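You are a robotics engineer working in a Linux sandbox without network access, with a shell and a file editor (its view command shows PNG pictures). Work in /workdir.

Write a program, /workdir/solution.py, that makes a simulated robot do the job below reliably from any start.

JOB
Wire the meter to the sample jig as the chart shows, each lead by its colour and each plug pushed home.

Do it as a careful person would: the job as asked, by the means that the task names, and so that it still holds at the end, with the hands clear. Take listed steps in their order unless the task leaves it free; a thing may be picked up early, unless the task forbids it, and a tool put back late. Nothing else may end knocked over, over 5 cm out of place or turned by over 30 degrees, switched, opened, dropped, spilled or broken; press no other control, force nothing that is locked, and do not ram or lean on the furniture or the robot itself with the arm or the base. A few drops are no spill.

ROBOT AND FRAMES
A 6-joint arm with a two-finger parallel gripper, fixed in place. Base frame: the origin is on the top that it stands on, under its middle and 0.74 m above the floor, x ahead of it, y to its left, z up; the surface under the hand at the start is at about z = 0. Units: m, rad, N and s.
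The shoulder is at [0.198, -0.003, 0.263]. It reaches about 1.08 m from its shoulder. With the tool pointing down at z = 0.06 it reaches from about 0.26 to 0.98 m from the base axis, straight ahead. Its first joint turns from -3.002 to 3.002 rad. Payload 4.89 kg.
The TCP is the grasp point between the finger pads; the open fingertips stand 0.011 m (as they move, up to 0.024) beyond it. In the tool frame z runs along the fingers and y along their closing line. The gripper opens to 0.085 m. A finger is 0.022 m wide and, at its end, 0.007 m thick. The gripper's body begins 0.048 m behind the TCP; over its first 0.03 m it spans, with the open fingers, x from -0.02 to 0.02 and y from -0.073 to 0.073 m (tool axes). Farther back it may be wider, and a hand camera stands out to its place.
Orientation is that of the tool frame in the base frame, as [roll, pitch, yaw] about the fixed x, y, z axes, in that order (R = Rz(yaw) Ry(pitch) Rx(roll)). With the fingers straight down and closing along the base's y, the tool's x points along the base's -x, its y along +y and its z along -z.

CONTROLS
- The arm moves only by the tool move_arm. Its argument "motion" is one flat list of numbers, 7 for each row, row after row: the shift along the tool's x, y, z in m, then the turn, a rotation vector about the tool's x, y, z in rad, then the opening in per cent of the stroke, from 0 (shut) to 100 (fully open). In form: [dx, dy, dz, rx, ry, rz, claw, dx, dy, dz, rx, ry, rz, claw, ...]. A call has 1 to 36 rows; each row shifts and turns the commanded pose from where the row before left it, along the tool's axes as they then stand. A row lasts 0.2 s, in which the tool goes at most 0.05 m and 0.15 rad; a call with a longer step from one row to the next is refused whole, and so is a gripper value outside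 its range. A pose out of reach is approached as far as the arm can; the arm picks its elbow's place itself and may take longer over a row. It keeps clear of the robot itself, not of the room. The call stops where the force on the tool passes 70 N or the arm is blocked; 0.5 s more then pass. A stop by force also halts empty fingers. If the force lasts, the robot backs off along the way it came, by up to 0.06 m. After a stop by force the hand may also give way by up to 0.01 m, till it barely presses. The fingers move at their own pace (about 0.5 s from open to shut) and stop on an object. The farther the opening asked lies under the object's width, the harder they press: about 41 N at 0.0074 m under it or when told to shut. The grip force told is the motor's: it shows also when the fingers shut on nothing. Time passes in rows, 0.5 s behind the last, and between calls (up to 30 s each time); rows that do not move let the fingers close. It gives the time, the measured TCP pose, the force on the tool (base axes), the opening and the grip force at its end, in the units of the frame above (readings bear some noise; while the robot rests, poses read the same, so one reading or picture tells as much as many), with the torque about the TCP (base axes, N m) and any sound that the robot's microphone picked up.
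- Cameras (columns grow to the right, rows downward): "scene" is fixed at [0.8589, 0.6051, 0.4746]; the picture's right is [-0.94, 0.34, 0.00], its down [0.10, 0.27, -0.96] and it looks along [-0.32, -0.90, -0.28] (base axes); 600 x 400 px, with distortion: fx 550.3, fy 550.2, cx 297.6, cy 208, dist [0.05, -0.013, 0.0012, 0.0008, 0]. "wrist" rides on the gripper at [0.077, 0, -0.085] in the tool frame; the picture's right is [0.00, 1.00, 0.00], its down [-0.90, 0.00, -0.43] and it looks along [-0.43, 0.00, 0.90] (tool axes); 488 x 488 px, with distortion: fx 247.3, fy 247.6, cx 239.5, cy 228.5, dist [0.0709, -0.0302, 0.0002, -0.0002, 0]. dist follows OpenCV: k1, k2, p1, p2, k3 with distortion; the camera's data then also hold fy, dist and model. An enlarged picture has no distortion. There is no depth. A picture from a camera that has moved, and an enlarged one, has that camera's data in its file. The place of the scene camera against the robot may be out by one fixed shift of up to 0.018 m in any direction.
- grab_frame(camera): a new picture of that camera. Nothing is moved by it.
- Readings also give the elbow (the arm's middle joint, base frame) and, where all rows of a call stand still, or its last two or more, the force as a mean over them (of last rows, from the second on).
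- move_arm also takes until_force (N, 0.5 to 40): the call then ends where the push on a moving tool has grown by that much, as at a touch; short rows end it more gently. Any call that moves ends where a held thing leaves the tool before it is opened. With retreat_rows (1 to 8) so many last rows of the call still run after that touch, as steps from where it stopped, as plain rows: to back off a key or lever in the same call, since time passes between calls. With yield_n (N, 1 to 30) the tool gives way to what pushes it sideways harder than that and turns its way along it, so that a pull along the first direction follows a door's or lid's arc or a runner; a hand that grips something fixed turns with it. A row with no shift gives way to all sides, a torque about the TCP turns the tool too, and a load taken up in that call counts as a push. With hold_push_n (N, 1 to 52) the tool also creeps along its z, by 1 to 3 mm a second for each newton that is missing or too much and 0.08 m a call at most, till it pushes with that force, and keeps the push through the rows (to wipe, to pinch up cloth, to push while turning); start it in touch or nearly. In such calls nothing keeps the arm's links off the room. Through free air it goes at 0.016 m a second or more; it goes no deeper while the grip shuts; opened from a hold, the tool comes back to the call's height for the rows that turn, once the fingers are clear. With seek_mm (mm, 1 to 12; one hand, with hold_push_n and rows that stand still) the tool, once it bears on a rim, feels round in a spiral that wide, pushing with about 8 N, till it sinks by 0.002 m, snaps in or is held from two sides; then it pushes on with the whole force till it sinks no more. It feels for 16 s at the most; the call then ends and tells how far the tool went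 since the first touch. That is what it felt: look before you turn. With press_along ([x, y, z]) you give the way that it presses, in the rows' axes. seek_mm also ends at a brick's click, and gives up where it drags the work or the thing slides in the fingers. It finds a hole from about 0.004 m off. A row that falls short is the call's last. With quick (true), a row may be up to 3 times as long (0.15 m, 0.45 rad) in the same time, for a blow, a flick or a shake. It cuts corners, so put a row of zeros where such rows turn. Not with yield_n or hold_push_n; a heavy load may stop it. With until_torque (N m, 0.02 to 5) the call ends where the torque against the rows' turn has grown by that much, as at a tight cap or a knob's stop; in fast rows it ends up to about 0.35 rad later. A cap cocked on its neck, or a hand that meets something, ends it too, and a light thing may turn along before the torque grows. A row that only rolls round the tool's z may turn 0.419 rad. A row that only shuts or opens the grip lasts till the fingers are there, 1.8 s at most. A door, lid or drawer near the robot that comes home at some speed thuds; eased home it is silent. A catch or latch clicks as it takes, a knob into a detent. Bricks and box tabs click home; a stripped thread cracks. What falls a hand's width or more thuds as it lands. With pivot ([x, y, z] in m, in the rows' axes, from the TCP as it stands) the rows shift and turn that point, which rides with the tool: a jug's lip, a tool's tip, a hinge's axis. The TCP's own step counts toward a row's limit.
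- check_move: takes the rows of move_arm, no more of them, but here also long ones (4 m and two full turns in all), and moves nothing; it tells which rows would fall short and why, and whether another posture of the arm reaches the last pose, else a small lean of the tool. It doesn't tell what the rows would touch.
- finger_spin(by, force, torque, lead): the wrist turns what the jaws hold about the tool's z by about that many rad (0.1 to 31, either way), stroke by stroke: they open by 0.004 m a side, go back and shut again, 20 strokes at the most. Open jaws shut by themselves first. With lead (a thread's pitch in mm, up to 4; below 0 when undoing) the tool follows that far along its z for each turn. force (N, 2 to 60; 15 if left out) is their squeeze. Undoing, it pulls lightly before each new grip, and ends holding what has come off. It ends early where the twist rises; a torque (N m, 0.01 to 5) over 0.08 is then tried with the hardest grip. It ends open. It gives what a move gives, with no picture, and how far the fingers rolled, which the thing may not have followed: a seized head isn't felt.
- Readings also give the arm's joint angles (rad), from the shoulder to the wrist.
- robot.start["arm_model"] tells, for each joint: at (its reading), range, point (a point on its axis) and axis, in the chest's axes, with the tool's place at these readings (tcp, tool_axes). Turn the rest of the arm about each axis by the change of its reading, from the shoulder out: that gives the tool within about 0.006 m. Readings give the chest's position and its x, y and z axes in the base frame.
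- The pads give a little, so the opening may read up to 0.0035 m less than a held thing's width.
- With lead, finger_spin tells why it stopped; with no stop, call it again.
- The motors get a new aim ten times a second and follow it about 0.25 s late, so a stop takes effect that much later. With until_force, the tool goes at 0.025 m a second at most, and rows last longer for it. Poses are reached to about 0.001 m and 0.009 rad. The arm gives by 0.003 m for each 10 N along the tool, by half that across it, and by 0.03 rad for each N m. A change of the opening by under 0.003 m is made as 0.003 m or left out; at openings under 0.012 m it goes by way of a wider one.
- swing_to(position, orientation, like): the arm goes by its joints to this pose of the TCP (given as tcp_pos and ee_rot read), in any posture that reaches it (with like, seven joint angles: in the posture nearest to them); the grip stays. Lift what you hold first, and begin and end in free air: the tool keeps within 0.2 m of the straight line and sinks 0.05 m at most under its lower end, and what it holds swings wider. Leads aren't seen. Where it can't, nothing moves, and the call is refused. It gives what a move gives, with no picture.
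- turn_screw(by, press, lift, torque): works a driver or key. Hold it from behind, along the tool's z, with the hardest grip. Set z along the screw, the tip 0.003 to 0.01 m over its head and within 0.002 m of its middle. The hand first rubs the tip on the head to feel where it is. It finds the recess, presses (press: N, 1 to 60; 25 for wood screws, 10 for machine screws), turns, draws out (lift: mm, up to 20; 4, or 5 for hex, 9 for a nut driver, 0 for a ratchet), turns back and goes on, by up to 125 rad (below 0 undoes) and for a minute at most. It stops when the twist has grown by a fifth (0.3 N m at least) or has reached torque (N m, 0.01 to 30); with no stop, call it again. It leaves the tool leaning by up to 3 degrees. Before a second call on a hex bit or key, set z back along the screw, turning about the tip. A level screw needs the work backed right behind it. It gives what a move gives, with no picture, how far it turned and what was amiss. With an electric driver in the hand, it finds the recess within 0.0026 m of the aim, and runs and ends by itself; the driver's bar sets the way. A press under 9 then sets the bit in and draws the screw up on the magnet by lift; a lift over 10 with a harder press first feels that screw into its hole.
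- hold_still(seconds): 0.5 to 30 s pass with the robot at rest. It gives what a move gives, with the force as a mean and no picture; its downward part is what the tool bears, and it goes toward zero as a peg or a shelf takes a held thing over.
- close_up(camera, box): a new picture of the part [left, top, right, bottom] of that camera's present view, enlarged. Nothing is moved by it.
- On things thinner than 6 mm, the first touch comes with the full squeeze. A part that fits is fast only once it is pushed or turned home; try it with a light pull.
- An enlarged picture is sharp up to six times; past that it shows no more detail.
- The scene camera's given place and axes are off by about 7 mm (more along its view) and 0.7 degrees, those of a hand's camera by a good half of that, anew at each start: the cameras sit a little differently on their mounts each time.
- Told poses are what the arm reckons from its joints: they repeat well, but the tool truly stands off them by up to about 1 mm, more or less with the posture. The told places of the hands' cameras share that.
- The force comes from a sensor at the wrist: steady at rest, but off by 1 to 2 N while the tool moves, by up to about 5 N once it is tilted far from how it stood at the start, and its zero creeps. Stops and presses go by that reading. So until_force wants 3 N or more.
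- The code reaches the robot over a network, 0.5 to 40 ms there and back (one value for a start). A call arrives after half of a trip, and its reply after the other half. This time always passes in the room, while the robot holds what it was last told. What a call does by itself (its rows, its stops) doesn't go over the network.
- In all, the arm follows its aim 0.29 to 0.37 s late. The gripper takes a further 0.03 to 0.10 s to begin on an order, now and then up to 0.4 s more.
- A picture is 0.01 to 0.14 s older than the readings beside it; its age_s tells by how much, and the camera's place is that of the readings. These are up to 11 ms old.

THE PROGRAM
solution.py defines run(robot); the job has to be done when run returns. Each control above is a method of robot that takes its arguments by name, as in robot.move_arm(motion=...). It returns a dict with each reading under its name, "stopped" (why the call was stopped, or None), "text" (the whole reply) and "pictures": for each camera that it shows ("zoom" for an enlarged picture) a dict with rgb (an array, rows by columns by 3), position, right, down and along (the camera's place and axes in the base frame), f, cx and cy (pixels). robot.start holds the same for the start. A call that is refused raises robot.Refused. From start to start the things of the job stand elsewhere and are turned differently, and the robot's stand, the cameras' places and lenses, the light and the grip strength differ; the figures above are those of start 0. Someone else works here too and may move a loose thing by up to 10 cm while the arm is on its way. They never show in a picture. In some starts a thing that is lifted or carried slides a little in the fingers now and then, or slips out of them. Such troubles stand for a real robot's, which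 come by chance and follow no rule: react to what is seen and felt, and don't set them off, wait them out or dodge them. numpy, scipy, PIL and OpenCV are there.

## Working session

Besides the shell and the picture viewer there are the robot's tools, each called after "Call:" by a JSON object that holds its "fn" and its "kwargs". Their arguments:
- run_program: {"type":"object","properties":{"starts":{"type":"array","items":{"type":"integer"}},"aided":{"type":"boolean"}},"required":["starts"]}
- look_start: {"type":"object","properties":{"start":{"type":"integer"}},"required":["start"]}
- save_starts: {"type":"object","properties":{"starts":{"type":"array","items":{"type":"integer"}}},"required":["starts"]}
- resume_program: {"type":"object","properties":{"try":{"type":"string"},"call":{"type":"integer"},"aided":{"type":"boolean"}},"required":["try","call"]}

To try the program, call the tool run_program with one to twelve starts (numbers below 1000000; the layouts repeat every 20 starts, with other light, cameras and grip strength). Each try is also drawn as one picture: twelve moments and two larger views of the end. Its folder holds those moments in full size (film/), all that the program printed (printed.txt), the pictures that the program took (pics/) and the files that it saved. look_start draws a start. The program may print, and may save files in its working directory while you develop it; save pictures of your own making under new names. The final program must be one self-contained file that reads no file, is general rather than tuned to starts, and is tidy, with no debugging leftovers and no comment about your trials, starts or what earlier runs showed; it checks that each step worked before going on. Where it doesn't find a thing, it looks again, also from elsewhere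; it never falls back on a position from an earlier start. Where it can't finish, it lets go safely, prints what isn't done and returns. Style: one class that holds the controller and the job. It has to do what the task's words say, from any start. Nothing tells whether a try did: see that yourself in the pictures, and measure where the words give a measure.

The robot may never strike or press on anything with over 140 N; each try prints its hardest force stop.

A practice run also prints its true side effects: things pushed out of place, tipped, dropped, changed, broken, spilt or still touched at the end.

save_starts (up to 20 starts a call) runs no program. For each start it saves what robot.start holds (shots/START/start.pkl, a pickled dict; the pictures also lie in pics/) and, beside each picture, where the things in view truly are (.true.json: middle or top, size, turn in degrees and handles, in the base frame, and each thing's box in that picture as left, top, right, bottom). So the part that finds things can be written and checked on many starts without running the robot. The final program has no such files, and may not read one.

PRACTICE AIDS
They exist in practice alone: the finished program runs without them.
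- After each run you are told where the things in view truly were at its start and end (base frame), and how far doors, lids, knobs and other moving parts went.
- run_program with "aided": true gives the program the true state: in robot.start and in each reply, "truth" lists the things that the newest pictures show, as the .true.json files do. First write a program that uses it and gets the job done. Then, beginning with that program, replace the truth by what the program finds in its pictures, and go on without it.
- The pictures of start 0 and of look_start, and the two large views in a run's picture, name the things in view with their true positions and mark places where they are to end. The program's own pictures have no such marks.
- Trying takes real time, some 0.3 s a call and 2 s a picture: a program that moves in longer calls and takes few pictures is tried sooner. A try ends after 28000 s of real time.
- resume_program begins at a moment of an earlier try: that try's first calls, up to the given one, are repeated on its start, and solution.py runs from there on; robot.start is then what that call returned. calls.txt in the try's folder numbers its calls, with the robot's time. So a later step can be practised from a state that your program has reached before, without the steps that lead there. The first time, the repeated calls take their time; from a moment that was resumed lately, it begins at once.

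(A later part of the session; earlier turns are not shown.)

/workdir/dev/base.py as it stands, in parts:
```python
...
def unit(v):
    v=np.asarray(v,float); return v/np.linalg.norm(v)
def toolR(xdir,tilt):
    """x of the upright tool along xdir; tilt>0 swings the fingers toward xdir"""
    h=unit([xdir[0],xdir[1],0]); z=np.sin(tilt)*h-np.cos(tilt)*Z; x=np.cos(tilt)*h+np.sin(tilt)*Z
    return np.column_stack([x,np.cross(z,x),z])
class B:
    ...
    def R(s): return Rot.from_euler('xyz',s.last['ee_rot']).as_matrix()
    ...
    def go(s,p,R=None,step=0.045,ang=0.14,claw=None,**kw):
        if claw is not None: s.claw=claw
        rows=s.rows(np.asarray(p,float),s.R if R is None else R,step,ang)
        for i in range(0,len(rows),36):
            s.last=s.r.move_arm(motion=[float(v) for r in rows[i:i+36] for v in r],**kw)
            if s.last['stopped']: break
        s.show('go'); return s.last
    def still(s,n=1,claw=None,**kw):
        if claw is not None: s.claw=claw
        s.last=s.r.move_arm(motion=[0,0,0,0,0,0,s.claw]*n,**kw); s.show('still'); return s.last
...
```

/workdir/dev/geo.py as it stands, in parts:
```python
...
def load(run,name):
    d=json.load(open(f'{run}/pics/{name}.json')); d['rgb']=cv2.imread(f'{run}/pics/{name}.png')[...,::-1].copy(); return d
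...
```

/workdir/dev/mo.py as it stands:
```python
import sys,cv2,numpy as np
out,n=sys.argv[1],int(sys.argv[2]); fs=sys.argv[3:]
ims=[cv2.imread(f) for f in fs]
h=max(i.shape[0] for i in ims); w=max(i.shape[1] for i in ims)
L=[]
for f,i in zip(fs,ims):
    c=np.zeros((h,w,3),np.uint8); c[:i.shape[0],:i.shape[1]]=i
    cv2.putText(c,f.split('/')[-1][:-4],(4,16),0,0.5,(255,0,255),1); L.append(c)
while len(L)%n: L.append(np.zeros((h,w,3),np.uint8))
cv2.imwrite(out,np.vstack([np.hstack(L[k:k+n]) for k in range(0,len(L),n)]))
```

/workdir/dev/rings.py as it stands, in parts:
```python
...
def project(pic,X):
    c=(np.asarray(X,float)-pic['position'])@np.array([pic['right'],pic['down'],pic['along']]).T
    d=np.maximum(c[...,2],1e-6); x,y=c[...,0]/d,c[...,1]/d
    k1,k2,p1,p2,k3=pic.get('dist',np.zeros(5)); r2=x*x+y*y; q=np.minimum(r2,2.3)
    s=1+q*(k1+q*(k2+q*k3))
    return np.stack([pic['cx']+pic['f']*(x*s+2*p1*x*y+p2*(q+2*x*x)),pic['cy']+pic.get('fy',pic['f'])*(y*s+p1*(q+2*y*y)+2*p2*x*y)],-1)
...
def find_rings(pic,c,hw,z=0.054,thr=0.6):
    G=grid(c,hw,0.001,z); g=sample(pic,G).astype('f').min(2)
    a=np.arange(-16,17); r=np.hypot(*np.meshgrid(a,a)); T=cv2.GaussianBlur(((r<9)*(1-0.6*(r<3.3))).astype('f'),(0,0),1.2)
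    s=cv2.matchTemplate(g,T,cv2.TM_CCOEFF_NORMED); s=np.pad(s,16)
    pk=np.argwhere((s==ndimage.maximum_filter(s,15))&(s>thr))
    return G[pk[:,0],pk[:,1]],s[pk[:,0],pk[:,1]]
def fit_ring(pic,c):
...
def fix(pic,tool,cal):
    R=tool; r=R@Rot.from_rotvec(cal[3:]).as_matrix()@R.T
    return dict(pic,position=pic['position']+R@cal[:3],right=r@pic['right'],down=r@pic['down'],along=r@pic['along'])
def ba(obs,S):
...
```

```bash
cd /workdir; cat > /tmp/t.py <<'E'
import sys; sys.path.insert(0,'dev')
from rings import *; import pickle
np.set_printoptions(precision=4,suppress=True,linewidth=200)
L=pickle.load(open('runs/003_start15/log.pkl','rb')); S=L.pop()
obs=[]
for last,r in L:
    pic=r['pictures']['zoom']; R=Rot.from_euler('xyz',last['ee_rot']).as_matrix()
    print(R.T@(pic['position']-last['tcp_pos']),R.T@pic['along'])
    P,sc=find_rings(pic,S[4],0.35,thr=0.85); k=[];uv=[]
    for p in P:
        d=np.linalg.norm(S-p,axis=1)
        f=fit_ring(pic,p)
        if f and f[2]<0.0004:
            j=np.linalg.norm(S+[-0.005,0.023,0]-p,axis=1).argmin(); k.append(j); uv.append(project(pic,f[0])); print('   ',j,f)
    obs.append((pic,R,np.array(k),np.array(uv)))
cal,X,r=ba(obs,S); print(cal); print(X); print(np.linalg.norm(np.diff(X,axis=0),axis=1)); print(r.fun[:-36]*0.3); print(np.sqrt(np.diag(np.linalg.inv(r.jac.T@r.jac)))[:12])
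E
python3 /tmp/t.py; python3 dev/mo.py view/a.png 4 runs/003_start15/pics/*zoom.png
```

```text
[ 0.0763 -0.0002 -0.0834] [-0.4315 -0.0012  0.9021]
    0 (array([ 0.3765, -0.6833,  0.054 ]), np.float64(0.009031002810864523), np.float64(6.799100698614515e-05))
    1 (array([ 0.3766, -0.639 ,  0.054 ]), np.float64(0.00909057366715523), np.float64(3.3334996302875415e-05))
    2 (array([ 0.3766, -0.5947,  0.054 ]), np.float64(0.009105878160070444), np.float64(4.865685081461543e-05))
    3 (array([ 0.3767, -0.5503,  0.054 ]), np.float64(0.00910946519058485), np.float64(3.817287203468954e-05))
[ 0.0771 -0.0007 -0.0831] [-0.431   0.0003  0.9023]
    0 (array([ 0.3701, -0.682 ,  0.054 ]), np.float64(0.008819451224442339), np.float64(8.605150212099565e-05))
    1 (array([ 0.3701, -0.6388,  0.054 ]), np.float64(0.00886561300882345), np.float64(4.2891919158317194e-05))
    2 (array([ 0.37  , -0.5956,  0.054 ]), np.float64(0.008872174056455033), np.float64(4.67975684686605e-05))
    3 (array([ 0.37  , -0.5524,  0.054 ]), np.float64(0.008885656524705628), np.float64(6.031618102559792e-05))
[ 0.0765 -0.0006 -0.0832] [-0.4298 -0.0019  0.903 ]
    0 (array([ 0.374 , -0.6898,  0.054 ]), np.float64(0.009031540372972886), np.float64(6.07835269452425e-05))
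    1 (array([ 0.374 , -0.6454,  0.054 ]), np.float64(0.009083814572414427), np.float64(3.8103796752980525e-05))
    2 (array([ 0.374 , -0.6012,  0.054 ]), np.float64(0.009087953914844864), np.float64(3.7735795744018445e-05))
    3 (array([ 0.3739, -0.5569,  0.054 ]), np.float64(0.009083695009778812), np.float64(3.0119282021614206e-05))
    4 (array([ 0.3739, -0.5126,  0.054 ]), np.float64(0.00908239394432874), np.float64(3.079413775592356e-05))
[ 0.0758 -0.0001 -0.0836] [-0.4301  0.0008  0.9028]
    0 (array([ 0.3834, -0.6823,  0.054 ]), np.float64(0.009042450869983747), np.float64(8.405208255995644e-05))
    1 (array([ 0.3834, -0.638 ,  0.054 ]), np.float64(0.009104820348575014), np.float64(3.909881468655658e-05))
    2 (array([ 0.3835, -0.5936,  0.054 ]), np.float64(0.009110949872542542), np.float64(3.8710194400773996e-05))
    3 (array([ 0.3836, -0.5492,  0.054 ]), np.float64(0.00912505099765822), np.float64(4.185675743772679e-05))
    4 (array([ 0.3837, -0.5046,  0.054 ]), np.float64(0.009119537253485969), np.float64(3.902385637240555e-05))
[ 0.076   0.0001 -0.0837] [-0.4305  0.0007  0.9026]
    5 (array([ 0.3854, -0.383 ,  0.054 ]), np.float64(0.009050923887465517), np.float64(7.672217994399e-05))
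    6 (array([ 0.3855, -0.3386,  0.054 ]), np.float64(0.009119732463005214), np.float64(4.222786142182109e-05))
    7 (array([ 0.3856, -0.2941,  0.054 ]), np.float64(0.009128271088752834), np.float64(3.8694808494832856e-05))
    8 (array([ 0.3856, -0.2496,  0.054 ]), np.float64(0.009129256001364171), np.float64(4.019135079759715e-05))
[ 0.0774 -0.     -0.0831] [-0.431  -0.0022  0.9023]
    5 (array([ 0.37  , -0.3818,  0.054 ]), np.float64(0.008822837431555633), np.float64(9.541161965444592e-05))
    6 (array([ 0.37  , -0.3386,  0.054 ]), np.float64(0.008873062184994175), np.float64(4.209530740994973e-05))
    7 (array([ 0.3699, -0.2953,  0.054 ]), np.float64(0.008878339508699493), np.float64(5.102207826493105e-05))
    8 (array([ 0.3699, -0.2521,  0.054 ]), np.float64(0.00889227676896313), np.float64(5.2435959282645664e-05))
[ 0.0758 -0.0001 -0.0836] [-0.4306 -0.0021  0.9025]
    5 (array([ 0.3782, -0.3831,  0.054 ]), np.float64(0.009070336200672565), np.float64(7.459886504477127e-05))
    6 (array([ 0.3783, -0.3386,  0.054 ]), np.float64(0.009136114781114504), np.float64(3.728514124110077e-05))
    7 (array([ 0.3784, -0.2941,  0.054 ]), np.float64(0.009144642347923991), np.float64(3.797558839883199e-05))
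    8 (array([ 0.3785, -0.2495,  0.054 ]), np.float64(0.009161567675597919), np.float64(3.7093462551310126e-05))
[ 0.0768 -0.0004 -0.0834] [-0.4301 -0.0022  0.9028]
    5 (array([ 0.374 , -0.3905,  0.054 ]), np.float64(0.009033681964248889), np.float64(8.010954334919185e-05))
    6 (array([ 0.374, -0.346,  0.054]), np.float64(0.009091914569672946), np.float64(3.838681703059706e-05))
    7 (array([ 0.374 , -0.3017,  0.054 ]), np.float64(0.009092630851771798), np.float64(3.790217222586021e-05))
    8 (array([ 0.374 , -0.2575,  0.054 ]), np.float64(0.009099639227198988), np.float64(3.152421731118386e-05))
    9 (array([ 0.374 , -0.2132,  0.054 ]), np.float64(0.009091768647962838), np.float64(3.220982692129365e-05))
[-0.0033 -0.0037 -0.0004  0.005  -0.0047  0.0151]
[[ 0.3807 -0.6913  0.049 ]
 [ 0.3813 -0.6459  0.0492]
 [ 0.3819 -0.6006  0.0494]
 [ 0.3825 -0.5555  0.0495]
 [ 0.3832 -0.5106  0.0495]
 [ 0.3805 -0.3909  0.049 ]
 [ 0.3812 -0.3454  0.0491]
 [ 0.3819 -0.3002  0.0492]
 [ 0.3825 -0.255   0.0493]
 [ 0.3824 -0.2165  0.0601]]
[0.0454 0.0452 0.0452 0.0449 0.1197 0.0454 0.0453 0.0452 0.04  ]
[-0.2117 -0.0147 -0.25    0.0258 -0.2453  0.0505 -0.1981  0.0787  0.323  -0.0244  0.3067 -0.0188  0.1854 -0.0104 -0.0264 -0.0317 -0.0126 -0.1499  0.0284 -0.063   0.0657  0.0239  0.1182  0.0986
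 -0.0198  0.0113  0.0615  0.0173  0.0059  0.0378  0.0014 -0.0002  0.0215 -0.0859 -0.0149 -0.015   0.0159 -0.1323  0.0128 -0.0641  0.0199 -0.0325  0.0207 -0.0371  0.3423 -0.0083  0.3194 -0.0015
  0.1669 -0.0036 -0.1274 -0.0467 -0.5043  0.1082 -0.4695  0.075  -0.3402  0.0341 -0.0927 -0.0043  0.1653 -0.0644  0.1281  0.017   0.0921  0.1056  0.0932  0.1675 -0.0003 -0.0003]
[0.0018 0.0015 0.0037 0.006  0.0053 0.0057 0.0005 0.0013 0.0005 0.0003 0.0006 0.0005]
```

```bash
cd /workdir; cat >> dev/rings.py <<'E'
def ba2(obs,S,sp=0.0005,sr=0.001):
    n=len(obs)
    def socks(y): return np.c_[np.vstack([y[0:2]+np.outer(np.arange(5)-2,y[2:4]),y[4:6]+np.outer(np.arange(5)-2,y[6:8])]),np.full(10,y[8])]
    def res(x):
        X=socks(x[6:15]); e=[]; N=x[15:].reshape(n,6)
        for (pic,R,k,uv),w in zip(obs,N):
            p=fix(pic,R,x[:6]+w); e.append(((project(p,X[k])-uv)*np.linalg.norm(X[k]-p['position'],axis=1)[:,None]/p['f']).ravel()/0.0001)
        return np.r_[np.concatenate(e),x[:3]/0.004,x[3:6]/0.007,(N/np.repeat([sp,sr],3)).ravel()]
    r=least_squares(res,np.r_[np.zeros(6),S[2,:2],(S[3]-S[2])[:2],S[7,:2],(S[8]-S[7])[:2],S[0,2],np.zeros(6*n)],x_scale=0.001)
    return r.x[:6],socks(r.x[6:15]),r
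E
cat >> /tmp/t.py <<'E'
print('-----')
cal,X,r=ba2(obs,S); print(cal); print(X); print(np.linalg.norm(np.diff(X,axis=0),axis=1)); print(r.fun[:-54]*0.1); print(np.sqrt(np.diag(np.linalg.inv(r.jac.T@r.jac)))[:15]); print(r.x[15:].reshape(-1,6))
E
python3 /tmp/t.py | sed -n '/-----/,$p'
```

```text
-----
[-0.0032 -0.0054 -0.0006  0.0013 -0.0036  0.0038]
[[ 0.3812 -0.6913  0.0488]
 [ 0.3814 -0.6459  0.0488]
 [ 0.3816 -0.6005  0.0488]
 [ 0.3818 -0.5551  0.0488]
 [ 0.3819 -0.5098  0.0488]
 [ 0.3809 -0.3909  0.0488]
 [ 0.3811 -0.3455  0.0488]
 [ 0.3813 -0.3001  0.0488]
 [ 0.3815 -0.2547  0.0488]
 [ 0.3818 -0.2093  0.0488]]
[0.0454 0.0454 0.0454 0.0454 0.1189 0.0454 0.0454 0.0454 0.0454]
[ 0.0103 -0.0005 -0.0241  0.006   0.0004 -0.0106  0.0046  0.0063  0.0157 -0.0041  0.0102 -0.0073  0.0145 -0.0025 -0.0317  0.0049  0.0191 -0.007  -0.0092 -0.0287  0.0097  0.0019  0.0061  0.0255
 -0.0197  0.0122  0.0359 -0.0013 -0.0152  0.0389 -0.0153  0.0028 -0.0084 -0.0072 -0.0031 -0.0255  0.0318 -0.0199 -0.0111  0.0314 -0.0105  0.0062 -0.02   -0.0151  0.0085 -0.019   0.0221 -0.0072
  0.0336  0.0048 -0.0536  0.013  -0.0212  0.0363 -0.0336  0.0092  0.0096 -0.0121  0.0314 -0.0289  0.034   0.002   0.0016 -0.0385 -0.0068  0.0077 -0.0003  0.0205 -0.0183  0.0125]
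[0.0015 0.0006 0.0037 0.0018 0.002  0.0027 0.0004 0.0004 0.0001 0.0008 0.0003 0.0005 0.0001 0.0008 0.0006]
[[-0.     -0.0002 -0.      0.0002 -0.      0.0001]
 [ 0.0001  0.0002  0.0004 -0.0002  0.0002  0.    ]
 [-0.      0.0002 -0.0002 -0.0003 -0.0001  0.0004]
 [-0.     -0.0002 -0.0002  0.0002  0.     -0.0005]
 [-0.0001 -0.0003  0.0001  0.0003  0.     -0.0003]
 [ 0.      0.0002  0.0005 -0.0002  0.0002  0.0002]
 [ 0.0001 -0.0003 -0.0005  0.0005 -0.0001 -0.0004]
 [-0.0001  0.0003 -0.0001 -0.0004 -0.0002  0.0005]]
```

```bash
cd /workdir; sed -i 's/        return np.r_\[np.concatenate(e),x\[:3\]\/0.004,x\[3:6\]\/0.007,(N/        return np.r_[np.concatenate(e),(np.linalg.norm(x[8:10])-0.045)\/0.00005,x[:3]\/0.004,x[3:6]\/0.007,(N/' dev/rings.py; python3 /tmp/t.py | sed -n '/-----/,$p' | head -13
cat >> dev/base.py <<'E'
def brief(s,t):
    l=s.last; extra=[x for x in l['text'].split('\n') if x.split(':')[0] not in ('time_s','tcp_pos','ee_rot','wrist_force','moment','gripper_width','finger_force','joint angles','elbow','chest position','chest axes') and not x.startswith('joints allow')]
    print(t,l['time_s'],'p',l['tcp_pos'],'F',l['wrist_force'],'M',l['moment'],'w',l['gripper_width'],l['finger_force'],'q',l['joint angles'],l['stopped'],extra)
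B.show=brief
def scene(s,X,hw=75):
    uv=project(s.r.start['pictures']['scene'] if 'scene' in s.r.start.get('pictures',{}) else s.sc,np.array(X))
    x=np.clip(uv[0],hw,600-hw); y=np.clip(uv[1],hw*2/3,400-hw*2/3)
    return s.pic('scene',[x-hw,y-hw*2/3,x+hw,y+hw*2/3])
B.scene=scene
def truth(r,name):
    T=r['truth']; L=[t for t in T if t['name']==name+' lead']; out=[]
    for t in T:
        if t['name']==name+' plug':
            c=np.array(t['centre']); K=np.array(L[0]['corners']); k=K[np.linalg.norm(K-c,axis=1).argmin()]
            out.append((c,unit((c-k)*[1,1,0]) if t['tilt']>45 else -Z,t['tilt']))
    return out
E
cat > dev/e3.py <<'E'
def run(robot):
    np.set_printoptions(precision=4,suppress=True,linewidth=200)
    b=B(robot); u=np.array([0,1.,0]); v=np.array([1.,0,0])
    S=np.array([[0.3814,-0.6905+0.045*i,0.05] for i in range(5)]+[[0.3814,-0.3905+0.045*i,0.05] for i in range(5)])
    a=np.radians(35)
    for end,k in ((0,1),(1,6)):
        c,P,_=truth(b.pic('scene'),'yellow')[end]; print(c,P)
        R=toolR(-P,-a); corner=c+P*(0.012-0.0225); corner[2]=0.001
        tcp=corner-R@[0.011,0,0.024]
        b.go(np.r_[b.p[:2],0.25]); 
        b.go(b.p,toolR(-v,0))
        b.go(tcp+0.15*Z,R,claw=30); b.go(tcp+0.02*Z,R); b.pic(); b.go(tcp+0.004*Z,R); b.go(tcp-0.006*Z,R,step=0.001,until_force=4); b.still(3)
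        b.go(b.p+0.001*Z,R); b.scene(c,50)
        b.still(1,claw=0); b.pic(); b.scene(c,50)
        G=R.T@(np.r_[c[:2],0.0065]+0.028*P-b.p); print('tip',G)
        b.go(b.p+0.13*Z,R); b.pic('scene'); b.pic('wrist',[160,200,320,360])
        Ri=toolR(-v,np.pi/2-a)
        b.go(S[k]+0.08*Z-Ri@G,Ri); b.pic('scene'); 
        b.go(S[k]+0.008*Z-Ri@G,Ri); b.pic(); b.pic('wrist',[160,200,320,360]); print(truth(b.scene(S[k]+0.03*Z,60),'yellow'))
        b.go(S[k]-0.02*Z-Ri@G,Ri,step=0.001,until_force=5); print('tipz',b.p+b.R@G)
        b.still(3,hold_push_n=35,press_along=[float(x) for x in Ri.T@-Z],seek_mm=4); print('tipz',b.p+b.R@G)
        print(truth(b.scene(S[k]+0.03*Z,60),'yellow'))
        b.still(1,claw=30); b.go(b.p-0.08*Ri[:,2]); print(truth(b.pic(),'yellow')); b.pic('scene')
E
cat dev/base.py dev/rings.py dev/e3.py > solution.py
```

```text
-----
[-0.0039 -0.0053  0.0011  0.0013 -0.0036  0.0038]
[[ 0.3812 -0.6906  0.0489]
 [ 0.3814 -0.6456  0.0489]
 [ 0.3816 -0.6006  0.0489]
 [ 0.3817 -0.5556  0.0489]
 [ 0.3819 -0.5106  0.0489]
 [ 0.381  -0.3902  0.0489]
 [ 0.3812 -0.3452  0.0489]
 [ 0.3814 -0.3002  0.0489]
 [ 0.3816 -0.2552  0.0489]
 [ 0.3818 -0.2102  0.0489]]
[0.045  0.045  0.045  0.045  0.1204 0.045  0.045  0.045  0.045 ]
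```

Call:
{"fn": "run_program", "kwargs": {"starts": [15], "aided": true}}

```text
start 15: the program ran to its end; ended at 61 s after 60 calls; force stops 0; side effects: none; picture: runs/004_start15/film.png
truly, at the start (base frame, m): red lead middle [0.576, -0.354, 0.003]; red plug middle [0.588, -0.622, 0.007], turned -6.0 degrees; red plug middle [0.564, -0.086, 0.007], turned -113.0 degrees; yellow lead middle [0.555, -0.435, 0.003]; yellow plug middle [0.555, -0.703, 0.006], turned -1.0 degrees; yellow plug middle [0.555, -0.167, 0.006], turned -179.0 degrees; blue lead middle [0.521, -0.45, 0.003]; blue plug middle [0.521, -0.718, 0.006], turned -1.0 degrees; blue plug middle [0.521, -0.182, 0.006], turned -179.0 degrees; black lead middle [0.488, -0.435, 0.003]; black plug middle [0.488, -0.703, 0.007], turned -174.0 degrees; black plug middle [0.488, -0.167, 0.007], turned -177.0 degrees; green lead middle [0.456, -0.477, 0.003]; green plug middle [0.453, -0.745, 0.007], turned -177.0 degrees; green plug middle [0.458, -0.209, 0.007], turned -36.0 degrees
truly, at the end (base frame, m): red lead middle [0.577, -0.354, 0.003]; red plug middle [0.588, -0.622, 0.007], turned -15.0 degrees; red plug middle [0.564, -0.086, 0.007], turned -29.0 degrees; yellow lead middle [0.338, -0.467, 0.092]; yellow plug middle [0.38, -0.645, 0.062], turned 170.0 degrees; yellow plug middle [0.38, -0.345, 0.062], turned -33.0 degrees; blue lead middle [0.401, -0.455, 0.043]; blue plug middle [0.513, -0.685, 0.007], turned 13.0 degrees; blue plug middle [0.383, -0.25, 0.057], turned 123.0 degrees; black lead middle [0.488, -0.435, 0.003]; black plug middle [0.488, -0.703, 0.007], turned -173.0 degrees; black plug middle [0.488, -0.167, 0.007], turned -176.0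 degrees; green lead middle [0.456, -0.477, 0.003]; green plug middle [0.453, -0.745, 0.007], turned -177.0 degrees; green plug middle [0.458, -0.209, 0.007], turned -36.0 degrees; wiring chart middle [0.079, -0.448, 0.133], turned 79.0 degrees
.027] F [0.0, -0.5, 0.7] M [-0.01, 0.03, 0.08] w 0.0255 0.1 q [-0.988, 0.668, 0.0, 1.927, 2.218, 1.075, -2.264] None []
still 44.6 p [0.5336, -0.2654, 0.0271] F [-0.2, -0.2, 1.3] M [-0.05, 0.01, 0.02] w 0.0129 31.1 q [-0.984, 0.667, 0.0, 1.925, 2.218, 1.082, -2.257] None ['mean force: [-0.08, -0.16, 1.18]']
tip [-0.0237  0.0006  0.0418]
go 45.9 p [0.5327, -0.2645, 0.157] F [-0.7, 0.3, 0.3] M [-0.08, -0.04, -0.03] w 0.0129 30.6 q [-0.988, 0.419, 0.0, 1.876, 1.918, 1.075, -2.264] None []
go 49.5 p [0.4018, -0.3468, 0.1733] F [1.2, 0.3, 1.6] M [-0.01, -0.09, 0.05] w 0.0129 31.0 q [-0.782, 0.599, 0.0, 1.602, 1.414, 2.185, -0.518] None []
go 50.6 p [0.4028, -0.3458, 0.1009] F [0.4, 0.3, 1.7] M [0.01, -0.17, 0.06] w 0.0129 30.6 q [-0.78, 0.71, 0.0, 1.634, 1.552, 2.183, -0.515] None []
[(array([ 0.38 , -0.645,  0.062]), array([-0., -0., -1.]), 0), (array([ 0.382, -0.346,  0.085]), array([-0., -0., -1.]), 1)]
go 53.2 p [0.4018, -0.3461, 0.0936] F [0.7, 0.5, 2.6] M [0.01, -0.05, 0.05] w 0.0129 30.6 q [-0.78, 0.723, 0.0, 1.637, 1.566, 2.183, -0.515] stopped in row 11: the force on the tool changed by as much as was asked; the commanded pose now lies on the row's line, as far along as the tool got ["stopped in row 11: the force on the tool changed by as much as was asked; the commanded pose now lies on the row's line, as far along as the tool got"]
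tipz [ 0.3812 -0.3455  0.0502]
still 58.7 p [0.4015, -0.3449, 0.0704] F [0.9, 0.6, 3.5] M [0.02, -0.07, -0.01] w 0.0129 30.7 q [-0.766, 0.838, 0.0, 1.545, 1.424, 2.218, -0.408] stopped in row 3: it sank and bears again, or is held from two sides; the commanded pose is now the measured one ['mean force: [0.65, 1.09, 13.43]', 'the tool went since the first touch: [-0.0006, 0.0011, -0.0231]', 'heard: snap', 'stopped in row 3: it sank and bears again, or is held from two sides; the commanded pose is now the measured one']
tipz [ 0.3753 -0.3437  0.0302]
[(array([ 0.38 , -0.645,  0.062]), array([-0., -0., -1.]), 0), (array([ 0.38 , -0.345,  0.062]), array([-0., -0., -1.]), 1)]
still 59.8 p [0.4015, -0.3449, 0.0703] F [1.4, -0.1, 1.8] M [0.03, -0.1, 0.03] w 0.0255 0.1 q [-0.766, 0.836, 0.0, 1.546, 1.426, 2.218, -0.408] None ['mean force: [1.33, 0.06, 2.12]']
go 60.9 p [0.4662, -0.3448, 0.1159] F [1.0, -0.6, 1.8] M [0.07, -0.14, -0.07] w 0.0255 0.1 q [-0.702, 0.869, 0.0, 1.319, 1.208, 2.166, -0.365] None []
[(array([ 0.38 , -0.645,  0.062]), array([-0., -0., -1.]), 0), (array([ 0.38 , -0.345,  0.062]), array([-0., -0., -1.]), 1)]
```

```bash
cd /workdir; cut -c1-420 runs/004_start15/printed.txt | head -42; ls runs/004_start15/pics/*.png | wc -l; python3 dev/mo.py view/a.png 4 $(ls runs/004_start15/pics/*.png | sed -n 4,15p);  python3 dev/mo.py view/b.png 4 $(ls runs/004_start15/pics/*.png | sed -n 16,40p)
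```

```text
[ 0.555 -0.703  0.006] [ 0. -1.  0.]
go 1.3 p [0.4282, -0.098, 0.2502] F [-0.2, -0.7, 0.0] M [0.09, 0.0, 0.0] w 0.0851 0.0 q [-0.621, -0.209, 0.0, 2.276, 2.066, 1.567, -0.625] None []
go 2.2 p [0.4283, -0.0979, 0.2501] F [-0.3, -0.5, 0.2] M [0.07, -0.02, -0.01] w 0.0851 0.0 q [-0.621, -0.209, 0.0, 2.278, 2.068, 1.567, -0.625] None []
go 5.7 p [0.5524, -0.6887, 0.1772] F [0.3, 0.6, -1.4] M [-0.21, 0.05, -0.08] w 0.0258 0.0 q [-1.021, 0.843, 0.0, 1.325, 2.7, 1.88, 0.466] None []
go 7.0 p [0.5562, -0.6885, 0.0479] F [0.1, 0.7, -1.6] M [-0.2, 0.02, -0.04] w 0.0258 0.0 q [-1.016, 1.051, 0.0, 1.319, 2.911, 1.883, 0.471] None []
go 7.9 p [0.5548, -0.6876, 0.0309] F [0.1, 0.4, -1.5] M [-0.17, 0.03, -0.04] w 0.0258 0.1 q [-1.021, 1.073, 0.0, 1.318, 2.927, 1.868, 0.464] None []
go 10.2 p [0.555, -0.6876, 0.026] F [0.0, -0.3, -0.3] M [-0.14, 0.05, -0.02] w 0.0258 0.1 q [-1.021, 1.084, 0.0, 1.314, 2.932, 1.869, 0.464] stopped in row 9: the force on the tool changed by as much as was asked; the commanded pose now lies on the row's line, as far along as the tool got ["stopped in row 9: the force on the tool changed by as much as was asked; the commanded pose now lies on the row's line, as far a
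still 11.4 p [0.555, -0.6876, 0.026] F [0.0, 0.3, -0.8] M [-0.15, 0.04, -0.03] w 0.0258 0.3 q [-1.021, 1.082, 0.0, 1.314, 2.932, 1.869, 0.464] None ['mean force: [0.01, 0.18, -0.68]']
go 12.3 p [0.555, -0.6876, 0.0268] F [0.6, -0.3, -1.9] M [-0.14, 0.08, -0.12] w 0.0258 0.2 q [-1.018, 1.086, 0.0, 1.314, 2.943, 1.885, 0.471] None []
still 13.4 p [0.555, -0.6876, 0.0268] F [0.3, -0.2, -2.0] M [-0.17, 0.05, -0.09] w 0.0129 30.3 q [-1.018, 1.086, 0.0, 1.314, 2.943, 1.885, 0.471] None ['mean force: [0.41, -0.22, -2.02]']
tip [-0.0239  0.      0.0415]
go 14.8 p [0.555, -0.6878, 0.1565] F [0.1, 0.2, -2.3] M [-0.21, 0.03, -0.07] w 0.0129 30.2 q [-1.021, 0.873, 0.0, 1.333, 2.744, 1.873, 0.461] None []
go 18.5 p [0.402, -0.645, 0.1736] F [0.6, 0.1, 1.7] M [0.0, -0.16, 0.03] w 0.0129 30.7 q [-1.035, 1.059, 0.0, 0.768, 1.197, 2.347, -0.768] None []
go 19.6 p [0.4011, -0.6457, 0.1012] F [1.4, 0.2, 1.9] M [0.01, -0.12, 0.04] w 0.0129 30.8 q [-1.035, 1.136, 0.0, 0.808, 1.309, 2.354, -0.759] None []
[(array([ 0.38 , -0.646,  0.087]), array([-0., -0., -1.]), 1), (array([ 0.539, -0.251,  0.007]), array([0.3846, 0.9231, 0.    ]), 89)]
go 23.1 p [0.4012, -0.6453, 0.0914] F [1.1, 0.8, 2.3] M [0.01, -0.08, 0.05] w 0.0129 30.5 q [-1.035, 1.148, 0.0, 0.81, 1.323, 2.353, -0.759] stopped in row 15: the force on the tool changed by as much as was asked; the commanded pose now lies on the row's line, as far along as the tool got ["stopped in row 15: the force on the tool changed by as much as was asked; the commanded pose now lies on the row's line, as far
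tipz [ 0.3808 -0.6454  0.0481]
still 28.1 p [0.4015, -0.6452, 0.0708] F [0.6, 1.9, 6.0] M [0.04, 0.0, 0.07] w 0.0129 30.2 q [-1.023, 1.257, 0.0, 0.672, 1.154, 2.398, -0.649] stopped in row 3: it sank and bears again, or is held from two sides; the commanded pose is now the measured one ['mean force: [0.6, 2.02, 12.48]', 'the tool went since the first touch: [-0.0001, -0.0001, -0.0162]', 'heard: snap', 'stopped in row 3: it sank and bears again, or
tipz [ 0.3768 -0.6445  0.0298]
[(array([ 0.38 , -0.645,  0.062]), array([-0., -0., -1.]), 1), (array([ 0.539, -0.251,  0.007]), array([0.3846, 0.9231, 0.    ]), 89)]
still 29.8 p [0.4015, -0.6452, 0.0707] F [0.7, 0.4, 1.3] M [0.0, -0.1, 0.09] w 0.0255 0.0 q [-1.023, 1.255, 0.0, 0.672, 1.155, 2.398, -0.651] None ['mean force: [0.75, 0.71, 1.9]']
go 31.0 p [0.4667, -0.6443, 0.1161] F [0.3, 0.9, 1.5] M [-0.04, -0.14, 0.13] w 0.0255 0.0 q [-0.96, 1.506, 0.0, 0.023, 0.723, 2.351, -0.595] None []
[(array([ 0.38 , -0.645,  0.062]), array([-0., -0., -1.]), 1), (array([ 0.539, -0.251,  0.007]), array([0.3846, 0.9231, 0.    ]), 89)]
[ 0.539 -0.251  0.007] [0.3846 0.9231 0.    ]
go 31.9 p [0.4651, -0.6433, 0.1384] F [0.7, 0.0, 0.9] M [0.02, -0.05, 0.01] w 0.0255 0.0 q [-0.96, 1.478, 0.0, 0.021, 0.695, 2.353, -0.597] None ['out of reach, approached as far as the arm can: row 1 (row 1: joint 3 at its end (1 is at the shoulder); short by 0.023 m and 0.0 rad)']
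go 34.2 p [0.4656, -0.6433, 0.1384] F [-0.4, -0.3, 0.1] M [0.0, -0.06, 0.0] w 0.0255 0.1 q [-1.185, 0.787, 0.0, 1.269, 2.059, 1.571, -1.185] None []
go 36.9 p [0.5312, -0.2653, 0.1775] F [-0.8, 0.2, 0.8] M [-0.1, -0.06, -0.02] w 0.0255 0.1 q [-0.99, 0.382, 0.0, 1.862, 1.871, 1.079, -2.265] None []
go 38.2 p [0.5331, -0.2647, 0.0472] F [-0.8, -0.1, 1.3] M [-0.1, -0.04, -0.02] w 0.0255 0.1 q [-0.988, 0.625, 0.0, 1.925, 2.175, 1.075, -2.264] None []
go 39.1 p [0.5332, -0.2649, 0.0311] F [-0.6, -0.5, 0.9] M [-0.01, -0.04, 0.01] w 0.0255 0.1 q [-0.988, 0.658, 0.0, 1.93, 2.215, 1.073, -2.257] None []
go 41.3 p [0.5332, -0.2653, 0.0264] F [-0.7, -0.1, 1.9] M [-0.06, -0.03, 0.02] w 0.0255 0.0 q [-0.99, 0.668, 0.0, 1.93, 2.227, 1.072, -2.257] stopped in row 9: the force on the tool changed by as much as was asked; the commanded pose now lies on the row's line, as far along as the tool got ["stopped in row 9: the force on the tool changed by as much as was asked; the commanded pose now lies on the row's line, as far 
still 42.6 p [0.5332, -0.2652, 0.0264] F [-0.6, 0.0, 1.4] M [-0.06, -0.03, 0.01] w 0.0255 0.0 q [-0.99, 0.668, 0.0, 1.93, 2.227, 1.072, -2.255] None ['mean force: [-0.59, -0.05, 1.63]']
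go 43.5 p [0.5335, -0.2654, 0.027] F [0.0, -0.5, 0.7] M [-0.01, 0.03, 0.08] w 0.0255 0.1 q [-0.988, 0.668, 0.0, 1.927, 2.218, 1.075, -2.264] None []
still 44.6 p [0.5336, -0.2654, 0.0271] F [-0.2, -0.2, 1.3] M [-0.05, 0.01, 0.02] w 0.0129 31.1 q [-0.984, 0.667, 0.0, 1.925, 2.218, 1.082, -2.257] None ['mean force: [-0.08, -0.16, 1.18]']
tip [-0.0237  0.0006  0.0418]
go 45.9 p [0.5327, -0.2645, 0.157] F [-0.7, 0.3, 0.3] M [-0.08, -0.04, -0.03] w 0.0129 30.6 q [-0.988, 0.419, 0.0, 1.876, 1.918, 1.075, -2.264] None []
go 49.5 p [0.4018, -0.3468, 0.1733] F [1.2, 0.3, 1.6] M [-0.01, -0.09, 0.05] w 0.0129 31.0 q [-0.782, 0.599, 0.0, 1.602, 1.414, 2.185, -0.518] None []
go 50.6 p [0.4028, -0.3458, 0.1009] F [0.4, 0.3, 1.7] M [0.01, -0.17, 0.06] w 0.0129 30.6 q [-0.78, 0.71, 0.0, 1.634, 1.552, 2.183, -0.515] None []
[(array([ 0.38 , -0.645,  0.062]), array([-0., -0., -1.]), 0), (array([ 0.382, -0.346,  0.085]), array([-0., -0., -1.]), 1)]
go 53.2 p [0.4018, -0.3461, 0.0936] F [0.7, 0.5, 2.6] M [0.01, -0.05, 0.05] w 0.0129 30.6 q [-0.78, 0.723, 0.0, 1.637, 1.566, 2.183, -0.515] stopped in row 11: the force on the tool changed by as much as was asked; the commanded pose now lies on the row's line, as far along as the tool got ["stopped in row 11: the force on the tool changed by as much as was asked; the commanded pose now lies on the row's line, as far
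tipz [ 0.3812 -0.3455  0.0502]
still 58.7 p [0.4015, -0.3449, 0.0704] F [0.9, 0.6, 3.5] M [0.02, -0.07, -0.01] w 0.0129 30.7 q [-0.766, 0.838, 0.0, 1.545, 1.424, 2.218, -0.408] stopped in row 3: it sank and bears again, or is held from two sides; the commanded pose is now the measured one ['mean force: [0.65, 1.09, 13.43]', 'the tool went since the first touch: [-0.0006, 0.0011, -0.0231]', 'heard: snap', 'stopped in row 3: it sank and bears again,
tipz [ 0.3753 -0.3437  0.0302]
30
```

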